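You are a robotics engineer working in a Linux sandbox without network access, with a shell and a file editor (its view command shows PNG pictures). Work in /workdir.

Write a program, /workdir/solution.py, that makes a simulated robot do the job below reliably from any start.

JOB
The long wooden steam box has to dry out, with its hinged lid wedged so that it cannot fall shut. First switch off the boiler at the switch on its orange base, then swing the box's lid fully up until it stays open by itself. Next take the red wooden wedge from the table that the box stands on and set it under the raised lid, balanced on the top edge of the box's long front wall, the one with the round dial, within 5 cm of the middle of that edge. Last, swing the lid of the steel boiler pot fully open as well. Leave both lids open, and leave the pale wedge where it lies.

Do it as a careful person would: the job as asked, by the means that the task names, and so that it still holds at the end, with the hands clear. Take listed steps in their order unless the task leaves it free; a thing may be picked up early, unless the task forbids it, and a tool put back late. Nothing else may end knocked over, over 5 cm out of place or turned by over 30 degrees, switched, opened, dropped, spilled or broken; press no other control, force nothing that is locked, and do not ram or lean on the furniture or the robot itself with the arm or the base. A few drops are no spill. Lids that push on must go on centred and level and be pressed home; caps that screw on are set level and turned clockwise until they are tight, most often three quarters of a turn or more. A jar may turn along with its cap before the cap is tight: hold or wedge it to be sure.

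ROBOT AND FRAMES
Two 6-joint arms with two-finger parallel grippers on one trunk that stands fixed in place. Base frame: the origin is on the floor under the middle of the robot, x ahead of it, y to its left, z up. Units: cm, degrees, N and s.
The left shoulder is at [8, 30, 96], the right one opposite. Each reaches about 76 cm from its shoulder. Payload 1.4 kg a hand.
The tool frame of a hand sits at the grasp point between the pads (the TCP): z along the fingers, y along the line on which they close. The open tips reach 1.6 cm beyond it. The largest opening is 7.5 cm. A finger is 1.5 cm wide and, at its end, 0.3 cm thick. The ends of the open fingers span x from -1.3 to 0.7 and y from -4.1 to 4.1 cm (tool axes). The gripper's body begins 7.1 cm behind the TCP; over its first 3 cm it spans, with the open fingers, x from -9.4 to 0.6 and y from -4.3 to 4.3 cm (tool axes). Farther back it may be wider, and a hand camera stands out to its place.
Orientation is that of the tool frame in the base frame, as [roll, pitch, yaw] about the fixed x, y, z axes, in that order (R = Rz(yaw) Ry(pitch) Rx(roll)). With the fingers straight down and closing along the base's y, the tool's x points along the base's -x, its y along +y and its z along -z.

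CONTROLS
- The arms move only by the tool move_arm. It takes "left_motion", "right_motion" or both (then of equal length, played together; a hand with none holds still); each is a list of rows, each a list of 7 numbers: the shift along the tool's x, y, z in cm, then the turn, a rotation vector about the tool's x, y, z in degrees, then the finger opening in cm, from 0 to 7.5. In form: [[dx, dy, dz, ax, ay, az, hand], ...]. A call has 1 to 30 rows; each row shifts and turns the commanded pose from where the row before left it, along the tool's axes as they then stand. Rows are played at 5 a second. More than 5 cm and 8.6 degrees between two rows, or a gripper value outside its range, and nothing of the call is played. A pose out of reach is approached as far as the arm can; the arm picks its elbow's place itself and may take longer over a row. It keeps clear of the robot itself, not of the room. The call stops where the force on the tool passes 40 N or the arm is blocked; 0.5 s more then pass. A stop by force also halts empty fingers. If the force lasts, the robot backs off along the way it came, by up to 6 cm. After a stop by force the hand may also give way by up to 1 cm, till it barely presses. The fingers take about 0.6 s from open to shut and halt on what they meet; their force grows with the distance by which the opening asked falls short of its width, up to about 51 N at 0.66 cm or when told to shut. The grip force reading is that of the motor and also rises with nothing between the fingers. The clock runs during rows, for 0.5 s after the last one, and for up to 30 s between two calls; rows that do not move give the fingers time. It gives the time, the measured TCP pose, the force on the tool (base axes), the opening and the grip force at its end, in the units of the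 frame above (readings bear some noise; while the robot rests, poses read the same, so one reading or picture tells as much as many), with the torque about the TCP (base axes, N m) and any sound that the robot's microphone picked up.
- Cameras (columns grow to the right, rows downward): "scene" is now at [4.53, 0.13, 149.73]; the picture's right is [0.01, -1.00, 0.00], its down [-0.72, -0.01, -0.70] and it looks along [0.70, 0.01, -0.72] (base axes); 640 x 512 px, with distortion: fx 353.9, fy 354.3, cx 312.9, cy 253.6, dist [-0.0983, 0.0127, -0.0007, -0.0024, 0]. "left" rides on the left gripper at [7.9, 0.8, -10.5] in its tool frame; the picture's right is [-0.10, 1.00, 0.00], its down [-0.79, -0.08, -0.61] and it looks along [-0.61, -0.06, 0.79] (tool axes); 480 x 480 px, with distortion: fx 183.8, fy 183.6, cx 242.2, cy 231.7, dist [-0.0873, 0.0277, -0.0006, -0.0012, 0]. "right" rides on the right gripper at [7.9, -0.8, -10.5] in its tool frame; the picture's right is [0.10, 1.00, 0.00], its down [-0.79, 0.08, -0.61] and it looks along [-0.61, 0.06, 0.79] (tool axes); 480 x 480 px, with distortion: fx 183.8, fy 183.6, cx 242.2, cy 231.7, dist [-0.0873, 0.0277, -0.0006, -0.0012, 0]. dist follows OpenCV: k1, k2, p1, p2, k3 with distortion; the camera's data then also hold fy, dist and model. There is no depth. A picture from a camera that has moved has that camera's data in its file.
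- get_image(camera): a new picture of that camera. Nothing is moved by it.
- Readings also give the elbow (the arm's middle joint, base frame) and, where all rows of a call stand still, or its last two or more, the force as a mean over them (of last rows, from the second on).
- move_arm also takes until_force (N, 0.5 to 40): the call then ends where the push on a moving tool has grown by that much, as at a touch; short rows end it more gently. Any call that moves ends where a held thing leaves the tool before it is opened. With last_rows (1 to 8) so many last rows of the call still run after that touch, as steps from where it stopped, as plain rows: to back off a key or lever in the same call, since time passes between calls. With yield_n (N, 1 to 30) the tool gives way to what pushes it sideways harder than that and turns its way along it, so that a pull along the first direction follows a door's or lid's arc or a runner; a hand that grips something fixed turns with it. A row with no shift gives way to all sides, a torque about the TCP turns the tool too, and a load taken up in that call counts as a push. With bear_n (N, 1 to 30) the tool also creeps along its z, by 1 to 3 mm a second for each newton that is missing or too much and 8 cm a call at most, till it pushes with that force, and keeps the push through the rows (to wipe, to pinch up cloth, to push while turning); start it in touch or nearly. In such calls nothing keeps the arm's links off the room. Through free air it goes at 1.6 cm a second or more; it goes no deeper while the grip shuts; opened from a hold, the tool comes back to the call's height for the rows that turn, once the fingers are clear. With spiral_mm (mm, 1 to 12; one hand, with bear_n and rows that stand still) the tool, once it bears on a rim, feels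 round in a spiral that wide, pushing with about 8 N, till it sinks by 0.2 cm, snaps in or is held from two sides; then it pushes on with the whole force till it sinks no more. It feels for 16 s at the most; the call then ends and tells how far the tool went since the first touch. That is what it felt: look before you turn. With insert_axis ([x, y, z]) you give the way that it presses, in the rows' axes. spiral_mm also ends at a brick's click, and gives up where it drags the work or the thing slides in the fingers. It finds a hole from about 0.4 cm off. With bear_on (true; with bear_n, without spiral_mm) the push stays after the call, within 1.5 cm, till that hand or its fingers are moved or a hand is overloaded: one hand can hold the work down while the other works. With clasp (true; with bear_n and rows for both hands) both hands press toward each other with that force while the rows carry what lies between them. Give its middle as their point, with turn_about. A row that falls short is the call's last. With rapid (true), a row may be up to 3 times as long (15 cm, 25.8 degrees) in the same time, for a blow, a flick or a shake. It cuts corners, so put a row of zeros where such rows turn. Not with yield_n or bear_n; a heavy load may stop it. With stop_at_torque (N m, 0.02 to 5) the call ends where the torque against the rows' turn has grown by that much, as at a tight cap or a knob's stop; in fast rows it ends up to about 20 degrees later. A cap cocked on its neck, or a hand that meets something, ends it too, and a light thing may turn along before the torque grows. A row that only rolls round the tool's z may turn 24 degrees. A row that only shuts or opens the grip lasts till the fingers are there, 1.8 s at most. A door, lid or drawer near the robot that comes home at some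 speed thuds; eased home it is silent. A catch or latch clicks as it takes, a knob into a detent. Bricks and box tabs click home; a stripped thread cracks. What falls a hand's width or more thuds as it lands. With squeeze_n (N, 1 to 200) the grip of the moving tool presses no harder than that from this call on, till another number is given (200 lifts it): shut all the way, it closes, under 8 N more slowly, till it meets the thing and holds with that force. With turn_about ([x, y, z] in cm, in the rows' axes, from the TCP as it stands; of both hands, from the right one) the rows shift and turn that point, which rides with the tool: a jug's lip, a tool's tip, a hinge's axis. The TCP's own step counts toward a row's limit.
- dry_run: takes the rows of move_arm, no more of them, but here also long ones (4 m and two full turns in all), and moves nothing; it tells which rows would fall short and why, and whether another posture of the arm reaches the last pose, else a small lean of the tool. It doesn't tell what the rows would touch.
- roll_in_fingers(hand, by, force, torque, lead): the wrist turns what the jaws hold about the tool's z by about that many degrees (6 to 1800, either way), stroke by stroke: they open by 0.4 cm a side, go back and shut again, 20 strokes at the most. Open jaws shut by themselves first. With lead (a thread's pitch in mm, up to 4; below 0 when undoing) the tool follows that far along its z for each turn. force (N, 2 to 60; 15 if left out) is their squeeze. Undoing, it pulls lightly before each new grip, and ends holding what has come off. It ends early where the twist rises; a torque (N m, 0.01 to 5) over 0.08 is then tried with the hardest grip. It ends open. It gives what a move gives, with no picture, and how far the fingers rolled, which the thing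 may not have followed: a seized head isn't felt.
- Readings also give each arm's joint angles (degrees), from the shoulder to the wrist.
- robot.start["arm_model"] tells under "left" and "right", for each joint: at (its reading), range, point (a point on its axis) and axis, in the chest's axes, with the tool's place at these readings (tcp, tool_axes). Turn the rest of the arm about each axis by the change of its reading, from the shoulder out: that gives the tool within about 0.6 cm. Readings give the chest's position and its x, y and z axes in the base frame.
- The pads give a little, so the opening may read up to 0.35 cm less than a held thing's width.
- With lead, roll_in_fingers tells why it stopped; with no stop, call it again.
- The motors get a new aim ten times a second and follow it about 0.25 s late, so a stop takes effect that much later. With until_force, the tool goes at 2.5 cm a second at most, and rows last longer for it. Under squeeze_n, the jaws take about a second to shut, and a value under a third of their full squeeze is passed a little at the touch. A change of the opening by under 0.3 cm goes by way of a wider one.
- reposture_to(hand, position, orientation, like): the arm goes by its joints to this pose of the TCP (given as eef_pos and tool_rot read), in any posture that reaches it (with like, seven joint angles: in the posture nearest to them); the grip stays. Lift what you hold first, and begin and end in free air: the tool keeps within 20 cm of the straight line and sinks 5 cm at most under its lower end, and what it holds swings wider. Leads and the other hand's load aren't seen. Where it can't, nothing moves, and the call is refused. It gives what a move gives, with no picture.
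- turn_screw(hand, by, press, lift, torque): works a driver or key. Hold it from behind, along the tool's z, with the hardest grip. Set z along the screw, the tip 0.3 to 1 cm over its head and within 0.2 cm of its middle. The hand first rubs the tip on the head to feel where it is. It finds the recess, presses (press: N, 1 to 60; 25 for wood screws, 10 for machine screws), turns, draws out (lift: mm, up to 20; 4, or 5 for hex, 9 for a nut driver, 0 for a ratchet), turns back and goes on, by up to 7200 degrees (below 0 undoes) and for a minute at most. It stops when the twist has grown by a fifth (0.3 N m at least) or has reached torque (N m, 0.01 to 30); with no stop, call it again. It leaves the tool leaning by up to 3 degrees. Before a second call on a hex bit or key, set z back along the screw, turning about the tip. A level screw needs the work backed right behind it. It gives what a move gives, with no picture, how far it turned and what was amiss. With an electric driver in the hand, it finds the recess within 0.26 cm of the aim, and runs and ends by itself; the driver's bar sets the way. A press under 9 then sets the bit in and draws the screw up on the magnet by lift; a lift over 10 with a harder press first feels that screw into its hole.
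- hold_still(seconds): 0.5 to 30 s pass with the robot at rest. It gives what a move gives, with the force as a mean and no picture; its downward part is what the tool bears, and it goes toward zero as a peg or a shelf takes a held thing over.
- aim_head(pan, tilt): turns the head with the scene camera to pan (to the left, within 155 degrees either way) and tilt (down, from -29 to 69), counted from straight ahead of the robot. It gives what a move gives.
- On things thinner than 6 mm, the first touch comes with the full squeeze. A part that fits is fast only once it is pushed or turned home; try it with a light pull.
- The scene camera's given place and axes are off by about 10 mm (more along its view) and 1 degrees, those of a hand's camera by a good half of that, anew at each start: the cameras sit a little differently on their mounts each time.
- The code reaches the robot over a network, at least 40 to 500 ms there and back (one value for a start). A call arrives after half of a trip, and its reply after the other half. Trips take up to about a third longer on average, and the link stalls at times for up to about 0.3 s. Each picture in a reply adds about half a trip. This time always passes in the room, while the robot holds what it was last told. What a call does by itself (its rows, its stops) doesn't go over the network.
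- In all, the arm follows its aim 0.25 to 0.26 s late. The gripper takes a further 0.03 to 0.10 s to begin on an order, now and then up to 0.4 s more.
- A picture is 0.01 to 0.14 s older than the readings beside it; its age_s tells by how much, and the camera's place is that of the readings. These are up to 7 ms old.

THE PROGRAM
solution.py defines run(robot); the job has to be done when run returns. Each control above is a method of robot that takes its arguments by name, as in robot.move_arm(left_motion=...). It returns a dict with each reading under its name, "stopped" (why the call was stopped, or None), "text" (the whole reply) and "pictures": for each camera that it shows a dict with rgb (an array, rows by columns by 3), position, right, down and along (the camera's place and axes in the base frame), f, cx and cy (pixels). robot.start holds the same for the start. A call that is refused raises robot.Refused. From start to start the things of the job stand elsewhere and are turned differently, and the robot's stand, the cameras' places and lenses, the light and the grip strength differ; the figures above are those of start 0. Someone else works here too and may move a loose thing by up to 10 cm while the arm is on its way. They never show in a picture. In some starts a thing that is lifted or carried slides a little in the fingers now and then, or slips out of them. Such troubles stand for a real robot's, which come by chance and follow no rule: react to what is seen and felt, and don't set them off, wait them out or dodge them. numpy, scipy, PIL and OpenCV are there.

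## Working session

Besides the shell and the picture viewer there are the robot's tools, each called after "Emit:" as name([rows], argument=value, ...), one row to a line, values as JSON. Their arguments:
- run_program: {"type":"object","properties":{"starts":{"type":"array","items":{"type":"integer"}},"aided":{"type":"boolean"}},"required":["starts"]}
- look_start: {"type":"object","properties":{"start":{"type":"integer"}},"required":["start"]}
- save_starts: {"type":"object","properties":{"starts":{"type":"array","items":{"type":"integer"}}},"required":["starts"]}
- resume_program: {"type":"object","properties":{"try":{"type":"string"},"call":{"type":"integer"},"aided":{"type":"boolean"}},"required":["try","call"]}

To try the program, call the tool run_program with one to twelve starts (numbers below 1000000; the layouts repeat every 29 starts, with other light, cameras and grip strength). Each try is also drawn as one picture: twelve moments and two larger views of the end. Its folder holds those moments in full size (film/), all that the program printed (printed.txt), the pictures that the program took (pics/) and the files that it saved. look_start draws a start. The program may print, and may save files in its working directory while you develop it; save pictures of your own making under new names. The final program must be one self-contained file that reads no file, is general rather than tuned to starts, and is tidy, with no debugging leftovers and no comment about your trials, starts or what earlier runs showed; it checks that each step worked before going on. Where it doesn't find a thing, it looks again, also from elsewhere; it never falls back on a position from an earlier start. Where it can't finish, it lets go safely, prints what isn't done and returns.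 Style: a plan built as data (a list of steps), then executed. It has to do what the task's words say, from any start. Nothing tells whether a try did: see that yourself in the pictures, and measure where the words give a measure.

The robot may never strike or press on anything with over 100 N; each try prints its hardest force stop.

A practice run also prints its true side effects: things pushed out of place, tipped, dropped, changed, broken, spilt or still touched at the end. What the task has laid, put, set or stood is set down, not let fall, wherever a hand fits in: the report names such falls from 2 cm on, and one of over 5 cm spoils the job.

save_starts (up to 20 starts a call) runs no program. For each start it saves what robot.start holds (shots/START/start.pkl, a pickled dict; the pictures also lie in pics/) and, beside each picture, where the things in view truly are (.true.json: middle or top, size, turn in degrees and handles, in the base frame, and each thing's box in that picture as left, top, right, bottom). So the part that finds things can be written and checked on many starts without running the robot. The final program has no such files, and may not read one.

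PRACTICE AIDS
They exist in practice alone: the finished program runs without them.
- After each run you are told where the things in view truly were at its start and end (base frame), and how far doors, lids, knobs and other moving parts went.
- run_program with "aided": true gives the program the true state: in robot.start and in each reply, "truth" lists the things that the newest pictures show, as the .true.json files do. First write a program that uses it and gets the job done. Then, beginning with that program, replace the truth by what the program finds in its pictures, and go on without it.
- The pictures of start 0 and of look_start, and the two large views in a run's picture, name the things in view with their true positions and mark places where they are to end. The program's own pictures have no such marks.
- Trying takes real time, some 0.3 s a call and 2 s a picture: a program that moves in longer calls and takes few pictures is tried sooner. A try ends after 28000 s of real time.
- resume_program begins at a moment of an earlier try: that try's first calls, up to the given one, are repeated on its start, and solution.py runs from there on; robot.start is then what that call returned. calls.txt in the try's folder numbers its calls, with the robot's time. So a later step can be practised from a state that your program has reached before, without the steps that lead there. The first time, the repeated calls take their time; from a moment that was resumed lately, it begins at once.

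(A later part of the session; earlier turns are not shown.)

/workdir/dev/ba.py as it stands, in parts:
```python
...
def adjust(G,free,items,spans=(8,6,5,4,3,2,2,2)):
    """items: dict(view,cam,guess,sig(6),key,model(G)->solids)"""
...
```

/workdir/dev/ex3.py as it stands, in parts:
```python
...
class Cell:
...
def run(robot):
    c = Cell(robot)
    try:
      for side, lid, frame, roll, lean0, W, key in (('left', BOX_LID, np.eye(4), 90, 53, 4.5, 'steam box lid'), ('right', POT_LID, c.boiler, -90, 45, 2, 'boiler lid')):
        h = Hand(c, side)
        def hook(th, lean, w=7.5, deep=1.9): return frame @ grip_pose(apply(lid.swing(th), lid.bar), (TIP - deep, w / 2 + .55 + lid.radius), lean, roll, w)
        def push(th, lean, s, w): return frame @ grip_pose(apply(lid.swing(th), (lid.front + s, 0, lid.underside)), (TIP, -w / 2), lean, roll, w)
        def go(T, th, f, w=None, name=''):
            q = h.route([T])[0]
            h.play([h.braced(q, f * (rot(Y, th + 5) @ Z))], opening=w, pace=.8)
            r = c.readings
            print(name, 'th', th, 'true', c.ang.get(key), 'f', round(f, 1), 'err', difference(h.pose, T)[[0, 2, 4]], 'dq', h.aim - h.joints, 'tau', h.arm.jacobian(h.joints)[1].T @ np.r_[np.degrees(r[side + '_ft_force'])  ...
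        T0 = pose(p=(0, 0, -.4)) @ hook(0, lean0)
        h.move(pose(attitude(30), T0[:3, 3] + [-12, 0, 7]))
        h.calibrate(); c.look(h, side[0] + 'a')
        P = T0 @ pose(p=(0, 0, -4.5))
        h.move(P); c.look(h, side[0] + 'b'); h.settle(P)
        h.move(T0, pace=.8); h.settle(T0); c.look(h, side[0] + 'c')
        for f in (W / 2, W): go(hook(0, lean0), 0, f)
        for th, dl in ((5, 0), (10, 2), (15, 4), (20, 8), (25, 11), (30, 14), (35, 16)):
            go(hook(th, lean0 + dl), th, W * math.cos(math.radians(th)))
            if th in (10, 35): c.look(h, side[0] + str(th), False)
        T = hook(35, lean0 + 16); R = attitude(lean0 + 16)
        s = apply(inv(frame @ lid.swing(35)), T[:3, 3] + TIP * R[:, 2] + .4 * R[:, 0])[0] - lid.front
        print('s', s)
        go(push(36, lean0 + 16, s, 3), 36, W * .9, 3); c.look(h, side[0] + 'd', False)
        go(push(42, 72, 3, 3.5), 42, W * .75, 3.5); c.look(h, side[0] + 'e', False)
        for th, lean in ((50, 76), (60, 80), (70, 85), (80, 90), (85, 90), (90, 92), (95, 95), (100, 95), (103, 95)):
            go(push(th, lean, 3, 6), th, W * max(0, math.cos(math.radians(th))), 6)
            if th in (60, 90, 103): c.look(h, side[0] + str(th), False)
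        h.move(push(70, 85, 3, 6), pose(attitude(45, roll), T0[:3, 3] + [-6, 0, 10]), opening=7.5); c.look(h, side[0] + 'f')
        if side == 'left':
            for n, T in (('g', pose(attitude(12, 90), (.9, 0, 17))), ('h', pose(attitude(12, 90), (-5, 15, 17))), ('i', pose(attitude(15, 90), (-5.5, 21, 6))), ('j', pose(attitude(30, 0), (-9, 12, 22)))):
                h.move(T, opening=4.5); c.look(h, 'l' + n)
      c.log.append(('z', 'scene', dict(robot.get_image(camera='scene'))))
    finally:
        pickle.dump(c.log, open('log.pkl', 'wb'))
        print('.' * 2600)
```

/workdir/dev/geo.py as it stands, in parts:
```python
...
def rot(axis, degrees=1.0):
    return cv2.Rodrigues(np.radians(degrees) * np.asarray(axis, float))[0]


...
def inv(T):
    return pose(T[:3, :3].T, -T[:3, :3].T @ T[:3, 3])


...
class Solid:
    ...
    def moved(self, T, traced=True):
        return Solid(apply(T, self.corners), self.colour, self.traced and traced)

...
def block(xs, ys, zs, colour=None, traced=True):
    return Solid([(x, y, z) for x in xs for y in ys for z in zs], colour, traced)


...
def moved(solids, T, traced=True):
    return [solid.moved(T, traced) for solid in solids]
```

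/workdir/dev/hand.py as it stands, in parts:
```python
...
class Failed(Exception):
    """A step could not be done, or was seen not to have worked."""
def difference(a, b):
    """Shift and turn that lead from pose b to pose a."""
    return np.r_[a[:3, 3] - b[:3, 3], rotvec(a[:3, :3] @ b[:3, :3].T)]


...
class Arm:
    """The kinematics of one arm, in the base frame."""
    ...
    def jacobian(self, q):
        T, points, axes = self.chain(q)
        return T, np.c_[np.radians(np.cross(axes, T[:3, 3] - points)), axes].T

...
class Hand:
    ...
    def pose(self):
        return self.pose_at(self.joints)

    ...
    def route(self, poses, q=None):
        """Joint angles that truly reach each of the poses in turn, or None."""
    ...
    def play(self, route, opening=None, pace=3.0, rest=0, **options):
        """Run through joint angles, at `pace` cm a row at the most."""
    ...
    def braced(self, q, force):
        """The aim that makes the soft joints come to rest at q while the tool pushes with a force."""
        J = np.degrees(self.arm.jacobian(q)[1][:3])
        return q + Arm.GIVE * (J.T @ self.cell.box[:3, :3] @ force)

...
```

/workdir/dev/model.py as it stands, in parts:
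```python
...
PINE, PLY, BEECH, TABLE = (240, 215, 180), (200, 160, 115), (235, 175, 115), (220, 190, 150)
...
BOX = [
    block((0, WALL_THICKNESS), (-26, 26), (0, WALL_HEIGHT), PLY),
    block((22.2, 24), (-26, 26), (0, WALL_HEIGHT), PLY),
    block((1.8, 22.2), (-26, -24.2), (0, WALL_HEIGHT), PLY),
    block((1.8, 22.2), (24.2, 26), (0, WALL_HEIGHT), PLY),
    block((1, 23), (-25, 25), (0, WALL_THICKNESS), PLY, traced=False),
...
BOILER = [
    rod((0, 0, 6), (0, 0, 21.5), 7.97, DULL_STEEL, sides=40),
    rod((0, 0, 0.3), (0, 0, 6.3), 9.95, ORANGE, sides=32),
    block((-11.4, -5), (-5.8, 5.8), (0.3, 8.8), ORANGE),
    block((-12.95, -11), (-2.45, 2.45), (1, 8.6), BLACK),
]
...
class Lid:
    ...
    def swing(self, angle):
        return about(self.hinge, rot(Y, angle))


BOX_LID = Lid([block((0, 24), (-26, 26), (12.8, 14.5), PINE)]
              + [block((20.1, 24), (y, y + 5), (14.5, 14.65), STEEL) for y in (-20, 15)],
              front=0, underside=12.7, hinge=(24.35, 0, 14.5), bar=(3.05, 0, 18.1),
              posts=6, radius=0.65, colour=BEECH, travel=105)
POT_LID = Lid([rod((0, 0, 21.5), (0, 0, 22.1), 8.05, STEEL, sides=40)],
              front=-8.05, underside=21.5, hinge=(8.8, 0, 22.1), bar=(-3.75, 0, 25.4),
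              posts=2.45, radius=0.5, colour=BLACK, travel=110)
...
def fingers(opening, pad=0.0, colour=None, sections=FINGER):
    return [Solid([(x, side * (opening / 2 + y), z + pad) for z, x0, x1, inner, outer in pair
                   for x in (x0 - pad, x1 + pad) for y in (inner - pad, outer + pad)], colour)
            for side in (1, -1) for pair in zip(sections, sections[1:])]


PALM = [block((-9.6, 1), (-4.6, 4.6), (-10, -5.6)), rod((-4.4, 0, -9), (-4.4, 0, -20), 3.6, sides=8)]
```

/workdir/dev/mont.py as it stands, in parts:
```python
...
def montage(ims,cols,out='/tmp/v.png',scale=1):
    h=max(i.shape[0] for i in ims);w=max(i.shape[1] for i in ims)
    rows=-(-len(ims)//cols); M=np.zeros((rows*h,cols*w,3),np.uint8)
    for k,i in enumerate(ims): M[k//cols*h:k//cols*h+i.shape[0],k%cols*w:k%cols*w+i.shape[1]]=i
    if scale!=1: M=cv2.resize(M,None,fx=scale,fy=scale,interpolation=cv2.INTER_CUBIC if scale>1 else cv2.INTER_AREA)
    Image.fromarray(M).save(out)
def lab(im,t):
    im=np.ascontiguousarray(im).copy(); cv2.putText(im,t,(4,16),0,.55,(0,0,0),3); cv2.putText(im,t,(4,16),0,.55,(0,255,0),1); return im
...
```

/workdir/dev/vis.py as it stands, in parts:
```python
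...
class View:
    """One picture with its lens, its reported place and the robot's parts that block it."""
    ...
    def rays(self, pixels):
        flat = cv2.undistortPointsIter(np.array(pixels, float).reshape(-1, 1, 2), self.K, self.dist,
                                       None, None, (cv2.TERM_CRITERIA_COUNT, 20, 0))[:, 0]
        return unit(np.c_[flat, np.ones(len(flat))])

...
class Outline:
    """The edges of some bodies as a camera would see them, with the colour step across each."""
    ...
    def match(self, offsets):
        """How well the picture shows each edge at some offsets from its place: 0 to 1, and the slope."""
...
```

View /tmp/v.png

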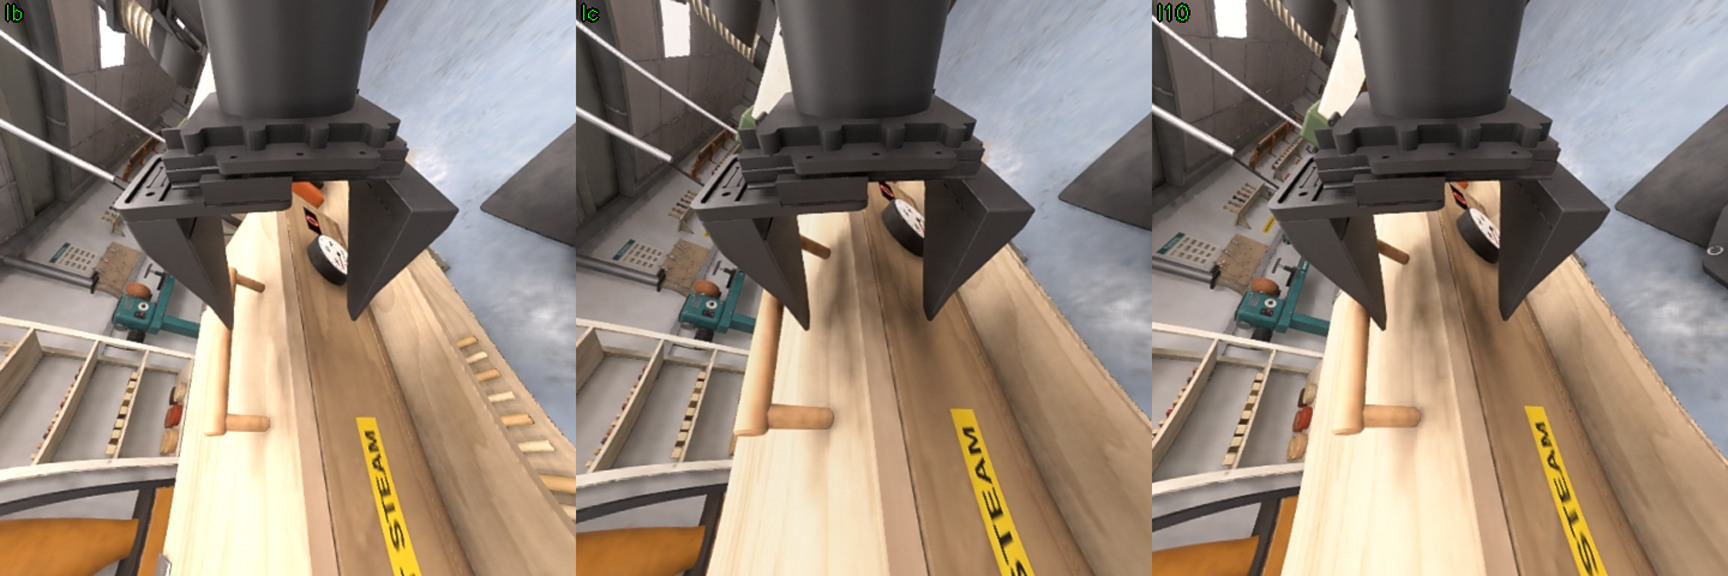

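```bash
cd /workdir/dev && python3 - <<'E'
s=open('ex3.py').read()
a=s.index("        def go(T"); b=s.index("        T0 = pose")
s=s[:a]+'''        def go(T, th, f, w=None, name=''):
            q = h.route([T])[0]
            for k in range(5):
                h.play([q + h.aim - h.joints], opening=w, pace=.8)
                r = c.readings; e = difference(h.pose, T)
                J = h.arm.jacobian(h.joints)[1]
                F = np.linalg.lstsq(np.degrees(J[:3]).T, (h.aim - h.joints) / Arm.GIVE, rcond=None)[0]
                print(name, 'th', th, 'true', c.ang.get(key), 'err', e[[0, 1, 2, 4]].round(1), 'dq', (h.aim - h.joints).round(1), 'F', F.round(0), r[side + '_ft_force'], 'w', h.width, r.get('heard', ''))
                if np.linalg.norm(e[:3]) < .6: break
                if np.linalg.norm(F) > 22: raise Failed('hard')
'''+s[b:]
s=s.replace("53, 4.5, 'steam","50, 7, 'steam")
s=s.replace("for f in (W / 2, W): go(hook(0, lean0), 0, f)","h.play([h.braced(h.route([hook(0, lean0)])[0], W * Z)], pace=.8)")
s=s.replace("((5, 0), (10, 2), (15, 4), (20, 8), (25, 11), (30, 14), (35, 16))","((3, 0), (6, 0), (10, 0), (15, 2), (20, 6), (25, 10), (30, 14), (35, 16))")
s=s.replace("go(push(36, lean0 + 16, s, 3), 36","go(hook(35, lean0 + 16, 6), 35, 0, 6); go(hook(35, lean0 + 16, 4.6), 35, 0, 4.6); go(push(36, lean0 + 16, s, 3), 36")
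s=s.replace("print('.' * 2600)","print(' ' * 2600)")
open('ex3.py','w').write(s)
E
cat geo.py vis.py model.py hand.py ex3.py > ../solution.py
```

```text
(no output)
```

Emit:
run_program(starts=[0], aided=true)

```text
start 0: the program crashed; ended at 94 s after 74 calls; force stops 0; side effects: none; picture: runs/006_start0/film.png
truly, at the start (base frame, cm): steam boiler switch middle [47.9, -23.0, 77.9], turned to 50.0 degrees (shut 0.0, open 50.0); steam box lid middle [62.9, 18.0, 86.0], turned to -0.0 degrees (shut 0.0, open 105.0); padauk wedge middle [46.2, 37.8, 73.5], turned 0.0 degrees; boiler lid middle [62.7, -23.0, 94.7], turned to -0.0 degrees (shut 0.0, open 110.0); pine wedge middle [46.5, -3.2, 73.5], turned 0.0 degrees
truly, at the end (base frame, cm): steam boiler switch middle [47.9, -23.0, 77.9], turned to 50.0 degrees (shut 0.0, open 50.0); steam box lid middle [77.4, 18.0, 99.1], turned to 103.9 degrees (shut 0.0, open 105.0); padauk wedge middle [46.2, 37.8, 73.5], turned 0.0 degrees; boiler lid middle [62.7, -23.0, 94.7], turned to -0.0 degrees (shut 0.0, open 110.0); pine wedge middle [46.5, -3.2, 73.5], turned 0.0 degrees
truly, parts that move: steam boiler switch turns from 0 (shut) to 50 (open) degrees: 50 at the start, 50 to 50 on the way, 50 at the end; steam box lid turns from 0 (shut) to 105 (open) degrees: -0 at the start, -0 to 103.9 on the way, 103.9 at the end; boiler lid turns from 0 (shut) to 110 (open) degrees: -0 at the start, -0 to -0 on the way, -0 at the end
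                                                                                                                                                                                                                                                                                                                                                                                                                                                                                                                                                                                                                                                                                                                                                                                                                                                                                                                                                                                                                                                                                                                                                                                                                                                                                                                                                                                                                                                                                                                                                                                                                                                                                                                                                                                                                                                                                                 
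Traceback (most recent call last):
  File "solution.py", line 582, in run
    h = Hand(c, side)
  File "solution.py", line 432, in __init__
    self.arm = Arm(cell.readings, side)
               ~~~^^^^^^^^^^^^^^^^^^^^^
  File "solution.py", line 393, in __init__
    model = {key: np.array(value, float) for key, value in start["arm_model"][side].items()}
                                                           ~~~~~^^^^^^^^^^^^^
KeyError: 'arm_model'
```

```bash
cd /workdir/dev; grep -v '^     ' ../runs/006_start0/printed.txt | sed 's/ dq \[[^]]*\]//; s/  */ /g' | head -76 | cut -c1-150; python3 mont.py ../runs/006_start0 l35,ld,le,l60,l103,lg,lh,li 4 .9
```

```text
calib left 0.8950143910622341 [-0.44 0.42 -0.05 -0.08 0.32 -0.25]
 look la 0.73 [-0.33 -0.35 0.73 -0.11 -3.17 -0.12]
 look lb 0.7 [-0.16 0.16 0.02 -0.07 -0.12 -0.2 ]
 look lc 0.73 [-0.07 -0.11 -0.2 -0.1 -0.23 -0.34]
 th 3 true -0.0 err [-0.5 0.1 -0.6 1.2] F [-0. 0. 10.] [1.5, -1.6, -10.7] w 7.45 
 th 3 true -0.0 err [-0.5 0.1 -0.6 1.7] F [ 1. 1. 10.] [-4.9, 0.4, -9.2] w 7.44 
 th 3 true 0.0 err [-0.5 0.1 -0.6 1.8] F [ 1. 1. 10.] [-4.9, 0.4, -9.0] w 7.44 
 th 3 true 0.1 err [-0.5 0.1 -0.5 1.6] F [ 2. 1. 10.] [-2.3, -2.1, -7.9] w 7.43 
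 th 3 true 0.2 err [-0.4 0.1 -0.5 1.3] F [ 3. 1. 10.] [-2.3, -3.8, -7.3] w 7.41 
 th 6 true 3.3 err [-0.4 0.1 -0.5 0.3] F [7. 1. 9.] [-11.3, 0.8, -8.5] w 7.4 
 th 6 true 4.0 err [-0.4 0.2 -0.1 0.8] F [9. 0. 8.] [-8.7, -1.8, -7.7] w 7.4 
 th 10 true 7.8 err [-0.5 0.1 -0.2 0.8] F [12. 1. 7.] [-15.9, 0.3, -7.1] w 7.42 
 look l10 0.73 [-0.21 -0.1 -0.13 0.3 0.75 -0.5 ]
 th 15 true 18.3 err [ 0.5 0.1 1.7 -2.9] F [15. 0. 4.] [-11.6, -0.5, -4.9] w 7.43 
 th 15 true 22.5 err [ 1.3 0. 2.8 -5.4] F [14. 0. 1.] [-14.3, 1.7, -1.5] w 7.43 
 th 15 true 21.4 err [ 1.2 -0.1 2.3 -4.1] F [12. -0. -2.] [-8.3, -1.5, 1.2] w 7.43 
 th 15 true 16.3 err [ 0.3 -0.1 0.4 -0.7] F [11. -0. -3.] [-9.8, -0.3, 1.0] w 7.44 
 th 20 true 15.6 err [-0.9 -0.1 -1.3 3.2] F [13. -0. -3.] [-15.1, 0.0, 1.1] w 7.4 
 th 20 true 15.6 err [-0.8 -0.1 -1.2 2.9] F [15. 0. -2.] [-14.5, -0.9, 0.7] w 7.4 
 th 20 true 18.2 err [-0.3 -0. -0.5 0.5] F [17. 1. -1.] [-17.3, 0.5, -0.1] w 7.4 
 th 25 true 27.5 err [ 0.7 -0.1 0.9 -3. ] F [14. 1. 1.] [-13.9, 0.5, -2.4] w 7.43 
 th 25 true 27.7 err [ 0.7 -0.1 0.9 -2.2] F [9. 1. 2.] [-10.6, 0.3, -2.8] w 7.44 
 th 25 true 26.9 err [ 0.5 -0.1 0.5 -1.4] F [5. 2. 2.] [-6.1, -1.7, -0.6] w 7.44 
 th 25 true 26.2 err [ 0.4 -0.1 0.4 -0.7] F [1. 2. 3.] [-2.4, -4.1, -1.1] w 7.45 
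 th 30 true 26.2 err [-1. -0. -1. 3.3] F [9. 2. 1.] [-10.5, -1.8, -0.8] w 7.43 
 th 30 true 28.7 err [-0.3 -0. -0.3 0.5] F [14. 1. -0.] [-10.7, -0.3, -1.1] w 7.43 
 th 35 true 35.7 err [ 0.2 -0.1 0.3 -0.9] F [13. 1. 1.] [-10.2, -0.6, -1.8] w 7.44 
 look l35 0.54 [-0.01 -0.18 -0.21 0.01 0.41 -1.27]
s 5.935919773815073
 th 35 true 35.5 err [ 0.2 0. 0.1 -0.8] F [12. 1. 1.] [-11.5, -0.2, -3.4] w 5.89 
 th 35 true 34.8 err [ 0.1 0. -0.2 -0. ] F [9. 1. 2.] [-9.5, -0.3, -4.5] w 4.55 
 th 36 true 35.4 err [ 0.2 0.1 -0.2 1.1] F [1. 2. 3.] [-4.5, -2.1, -2.3] w 3.02 
 look ld 0.66 [ 0.05 -0.25 -0.18 0.18 0.69 -0.69]
 th 42 true 31.4 err [-0.2 0.6 -3.9 5.7] F [-7. 1. 10.] [6.3, -2.7, -8.8] w 3.59 
 th 42 true 40.0 err [-0.5 0.6 -0.2 0.5] F [ 1. -1. 9.] [-1.3, 1.4, -10.5] w 3.58 
 th 42 true 42.8 err [-0.2 0.5 0.7 -1.2] F [ 6. -2. 7.] [-4.6, 1.8, -6.4] w 3.58 
 th 42 true 43.5 err [-0. 0.4 0.9 -1.4] F [ 9. -3. 6.] [-9.3, 3.7, -5.3] w 3.54 
 th 42 true 43.6 err [-0. 0.3 1. -1.2] F [11. -3. 4.] [-7.8, 3.5, -5.2] w 3.54 
 look le 0.53 [ 0.28 0.13 -0.19 0.86 1.17 0.43]
 th 50 true 50.5 err [-0.1 -0.1 0.6 -0.7] F [13. -3. 4.] [-9.9, 3.2, -5.4] w 6.0 
 th 50 true 51.0 err [ 0.1 0. 0.7 -1.1] F [13. -3. 3.] [-10.7, 2.5, -2.5] w 6.0 
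 th 50 true 51.3 err [ 0.1 -0.2 0.6 -1.1] F [12. -2. 3.] [-7.0, 1.8, 0.8] w 6.0 
 th 50 true 51.3 err [ 0.2 -0.1 0.7 -1.2] F [10. -2. 2.] [-4.1, -0.4, -1.6] w 6.01 
 th 50 true 51.3 err [ 0.2 -0.1 0.6 -1.1] F [ 8. -2. 2.] [-6.4, 0.6, -0.4] w 5.98 
 th 60 true 58.7 err [-0.1 -0.3 -0.5 1. ] F [ 9. -1. 2.] [-14.1, 3.4, -2.6] w 5.98 
 look l60 0.48 [ 0.29 -0.26 -0.05 0.61 1.46 0.55]
 th 70 true 69.6 err [-0. -0.3 -0.2 0.1] F [11. -1. 3.] [-10.5, 2.7, -2.1] w 5.98 
 th 80 true 81.0 err [ 0.1 -0.3 1.2 -2.2] F [ 9. -0. 2.] [-5.6, 2.1, -0.1] w 5.97 
 th 80 true 81.2 err [ 0.1 -0.2 1.6 -3. ] F [5. 0. 1.] [-2.7, -0.4, -1.0] w 5.97 
 th 80 true 81.2 err [ 0.1 0.3 1.2 -2. ] F [ 1. 0. -0.] [-0.4, 0.0, 0.9] w 5.97 
 th 80 true 81.2 err [ 0.1 0.2 0.5 -0.4] F [-2. 0. -1.] [0.2, 0.5, 2.3] w 5.97 
 th 85 true 83.7 err [-0.4 0.1 -0.5 0.9] F [ 9. -1. 0.] [-11.9, 3.1, -0.7] w 5.97 
 th 90 true 89.8 err [-0.1 0.1 -0.3 0.6] F [10. -1. 0.] [-9.6, 3.2, -0.8] w 5.97 
 look l90 0.59 [-0.28 -0.47 -0.31 0.52 -0.68 0.02]
 th 95 true 95.4 err [ 0.1 0. -0.3 0.5] F [ 9. -1. 0.] [-9.5, 2.5, -0.3] w 5.97 
 th 100 true 100.6 err [ 0.1 -0.2 0.1 -0.5] F [ 2. 0. -0.] [-6.5, 1.9, 0.1] w 5.97 
 th 103 true 103.2 err [-0. -0.3 0.3 -0.5] F [ 2. 0. -0.] [-7.5, 1.3, -0.4] w 5.97 
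 look l103 0.63 [ 0.23 -0.07 -0.24 0.5 0.5 -0.27]
 look lf 0.66 [ 0.09 -0.13 0.11 -0.08 0.27 -0. ]
 look lg 0.82 [ 0.32 -0.39 0.25 -0.18 0.4 -0.04]
 look lh 0.77 [-0.11 0.03 0.05 -0.02 -0.54 0.2 ]
 look li 0.55 [ 0.05 -0.04 -0.02 -0.16 -0.44 -0.11]
 look lj 0.76 [-0.06 0.16 0.15 -0.05 0.12 0.04]
Traceback (most recent call last):
 File "solution.py", line 582, in run
 h = Hand(c, side)
 File "solution.py", line 432, in __init__
 self.arm = Arm(cell.readings, side)
 File "solution.py", line 393, in __init__
 model = {key: np.array(value, float) for key, value in start["arm_model"][side].items()}
KeyError: 'arm_model'
```

View /tmp/v.png

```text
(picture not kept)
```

```bash
cd /workdir/dev; ls -la . ../runs
grep -v '^     ' ../runs/006_start0/printed.txt | grep ' th ' | sed 's/ F \[.*//; s/  */ /g' | sed -n '1p;5p;8,12p;22p;25,28p;31p;36,38p;43,46p'
```

```text
.:
total 80
drwxr-xr-x 2 agent agent  4096 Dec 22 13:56 .
drwxr-xr-x 7 agent agent  4096 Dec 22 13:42 ..
-rw-r--r-- 1 agent agent  2306 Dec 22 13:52 ba.py
-rw-r--r-- 1 agent agent  4982 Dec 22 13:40 base.py
-rw-r--r-- 1 agent agent  2066 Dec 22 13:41 ex1.py
-rw-r--r-- 1 agent agent  2069 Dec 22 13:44 ex2.py
-rw-r--r-- 1 agent agent  4760 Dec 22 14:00 ex3.py
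-rw-r--r-- 1 agent agent  3302 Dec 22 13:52 geo.py
-rw-r--r-- 1 agent agent  7938 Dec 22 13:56 hand.py
-rw-r--r-- 1 agent agent   827 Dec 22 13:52 lib.py
-rw-r--r-- 1 agent agent  3858 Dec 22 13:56 model.py
-rw-r--r-- 1 agent agent  3552 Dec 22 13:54 model0.py
-rw-r--r-- 1 agent agent  1655 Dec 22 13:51 mont.py
-rw-r--r-- 1 agent agent 10145 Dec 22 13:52 vis.py

../runs:
total 24
drwxr-xr-x 6 agent agent 4096 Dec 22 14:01 .
drwxr-xr-x 7 agent agent 4096 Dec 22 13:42 ..
drwxr-xr-x 4 agent agent 4096 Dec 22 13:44 003_start0
drwxr-xr-x 4 agent agent 4096 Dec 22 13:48 004_start0
drwxr-xr-x 4 agent agent 4096 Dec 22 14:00 005_start0
drwxr-xr-x 4 agent agent 4096 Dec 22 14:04 006_start0
 th 3 true -0.0 err [-0.5 0.1 -0.6 1.2] dq [-0.2 -3. -2.3 -4.7 2.6 -1.1]
 th 3 true 0.2 err [-0.4 0.1 -0.5 1.3] dq [ -0.6 -3.3 -2.7 -11. 3.1 -2.4]
 th 10 true 7.8 err [-0.5 0.1 -0.2 0.8] dq [ -1.2 -2.7 -4.2 -12.6 1.9 -3.5]
 th 15 true 18.3 err [ 0.5 0.1 1.7 -2.9] dq [ -1.3 -1.5 -4. -11.3 0.3 -3.4]
 th 15 true 22.5 err [ 1.3 0. 2.8 -5.4] dq [-1.2 -0.4 -2.8 -8.2 -1.5 -2.2]
 th 15 true 21.4 err [ 1.2 -0.1 2.3 -4.1] dq [-0.9 0.5 -1.6 -5.9 -1.9 -1.2]
 th 15 true 16.3 err [ 0.3 -0.1 0.4 -0.7] dq [-0.7 0.7 -1.4 -5.3 -1.1 -1. ]
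 th 35 true 35.7 err [ 0.2 -0.1 0.3 -0.9] dq [-1.4 -0.1 -2.4 -5.6 0.6 -1.4]
 th 36 true 35.4 err [ 0.2 0.1 -0.2 1.1] dq [-0.9 -1.3 -0.8 -6.2 0.9 -1.1]
 th 42 true 31.4 err [-0.2 0.6 -3.9 5.7] dq [ 0. -3.8 -1.7 -8.7 2.7 -2.3]
 th 42 true 40.0 err [-0.5 0.6 -0.2 0.5] dq [ 0.2 -3. -2.8 -9.1 1.9 -2.3]
 th 42 true 42.8 err [-0.2 0.5 0.7 -1.2] dq [ 0.3 -2.2 -3.2 -8.4 0.5 -1.9]
 th 50 true 50.5 err [-0.1 -0.1 0.6 -0.7] dq [ 0.1 -0.5 -2.8 -7.3 -2.2 -1. ]
 th 60 true 58.7 err [-0.1 -0.3 -0.5 1. ] dq [-0.3 -0.1 -1.5 -5. -2. -1.1]
 th 70 true 69.6 err [-0. -0.3 -0.2 0.1] dq [-0.4 -0.1 -1.8 -4.8 -1.4 -1. ]
 th 80 true 81.0 err [ 0.1 -0.3 1.2 -2.2] dq [-0.4 -0. -1.2 -3.2 -0.5 -0.8]
 th 90 true 89.8 err [-0.1 0.1 -0.3 0.6] dq [-0.3 0.9 -0.7 -0.4 -1.4 -0.1]
 th 95 true 95.4 err [ 0.1 0. -0.3 0.5] dq [-0.2 0.7 -0.4 -1. -1.3 -0.3]
 th 100 true 100.6 err [ 0.1 -0.2 0.1 -0.5] dq [-0.2 0.3 0.1 -0.6 -0.9 -0.1]
 th 103 true 103.2 err [-0. -0.3 0.3 -0.5] dq [-0.3 0.3 0.1 -0.2 -0.3 0.1]
```

```bash
cd /workdir/dev && cat > lib.py <<'E'
import sys,pickle,json,time,os
for f in('geo.py','vis.py','model.py','hand.py','cell.py','steps.py'):
    if os.path.exists('/workdir/dev/'+f): exec(compile(open('/workdir/dev/'+f).read(),f,'exec'))
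from mont import *
np.set_printoptions(suppress=True,precision=2,linewidth=200)
def read_pose(r, side):
    return pose(Rotation.from_euler('xyz', r[side + '_tool_rot'], degrees=True).as_matrix(), r[side + '_eef_pos'])
def start(s): return pickle.load(open(f'/workdir/shots/{s}/start.pkl','rb'))
def truth(s):
    T={}
    for c in ('scene','left','right'):
        for t in json.load(open(f'/workdir/shots/{s}/pics/000_{c}.true.json'))['things']: T[t['name']]=t
    c=T['steam box lid']; yaw=math.degrees(math.atan2(-c['axis'][0],c['axis'][1]))
    B=pose(rot(Z,yaw),(*c['centre'][:2],72.4))@pose(p=(-11.95,0,0))
    w=T['padauk wedge']; W=inv(B)@pose(rot(Z,w['yaw']),(*w['centre'][:2],72.4))@pose(p=(0,1.35,0))
    return B,W
def overlay(view,solids,cam,k=2,flip=True):
    o=Outline(view,solids,cam,3); im=cv2.resize(view.rgb,None,fx=k,fy=k,interpolation=cv2.INTER_CUBIC)
    if len(o):
      q=o.match(np.linspace(-1.5,1.5,5)[:,None]*o.normals[:,None])[0].max(1)
      for p,w in zip(o.pixels,q): cv2.circle(im,tuple(int(v) for v in ((p+.5)*k)),1,(0,255,0) if w>.4 else (255,0,255),-1)
    return np.ascontiguousarray(im[::-1,::-1]) if flip else im
E
cat > /tmp/a.py <<'E'
import sys; sys.path.insert(0,'/workdir/dev')
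from ba import *
d=start(0); pic=d['pictures']['left']
G=dict(t=1.8,h=12.7,dz=4.5,dr=.45,d0=0.,dp=8.,fl=1.8,ang=103.9,lu=12.7)
INS=(165,125,80)
def model(G):
    g=type('g',(),G)
    return [block((0,g.t),(-26,26),(0,g.h),PLY),block((24-g.t,24),(-26,26),(0,g.h),PLY),block((g.t,24-g.t),(-26,g.t-26),(0,g.h),PLY),block((g.t,24-g.t),(26,26-g.t),(0,g.h),PLY),block((1,23),(-25,25),(0,g.fl),INS,False)]+BOX[5:]+moved([block((0,24),(-26,26),(g.lu,14.5),PINE)],BOX_LID.swing(g.ang))+moved(BOILER+POT_LID.solids,pose(p=(11.85,-41,0)))
items=[]
for n,c,r in pickle.load(open('/workdir/runs/006_start0/log.pkl','rb')):
    if n not in('lf','lg','lh','li','lj'): continue
    v=View({**pic,'rgb':r['pictures'][c]['rgb']}); v.blockers=moved(PALM+fingers(r['w'],.35),inv(r['mount']))
    items.append(dict(n=n,view=v,cam=r['cam'],guess=r['cam'],sig=[.3]*3+[.6]*3,key=0,model=model))
adjust(G,dict(t=.3,h=.3,ang=1,lu=.2),items,(4,3,2,2,2))
for it in items: print(it['n'],difference(it['cam'],it['guess']))
I={it['n']:it for it in items}
for n,pp in(('lg',[(95,352),(109,303),(121,252),(135,215)]),('lh',[(70,320),(89,266),(104,228),(115,201)])):
    it=I[n]; r=it['view'].rays(479-np.array(pp)/.9)@it['cam'][:3,:3].T; o=it['cam'][:3,3]
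    print(o+r*((22.2-o[0])/r[:,:1]))
montage([lab(overlay(it['view'],it['model'](G),it['cam'],2)[250:],it['n']) for it in items if it['n'] in('lg','lj')],2,scale=.9)
E
python3 /tmp/a.py
```

```text
4 0.71; 3 0.715; 2 0.716; 2 0.715; 2 0.716; 
t=1.82, h=12.53, ang=104.18(±0.29), lu=12.73(±0.06)
lf [-0.05  0.01 -0.13  0.08 -0.16 -0.04]
lg [-0.04  0.19 -0.2  -0.2  -0.06 -0.16]
lh [ 0.05  0.03 -0.12 -0.1   0.08 -0.06]
li [-0.05  0.02 -0.18 -0.12 -0.14  0.02]
lj [-0.    0.03 -0.22 -0.01 -0.22 -0.06]
[[ 22.2    6.74   3.63]
 [ 22.2    0.2    3.24]
 [ 22.2   -9.21   3.36]
 [ 22.2  -19.9    1.98]]
[[22.2  18.01  3.45]
 [22.2   8.88  3.51]
 [22.2  -0.25  3.2 ]
 [22.2  -8.94  2.95]]
```

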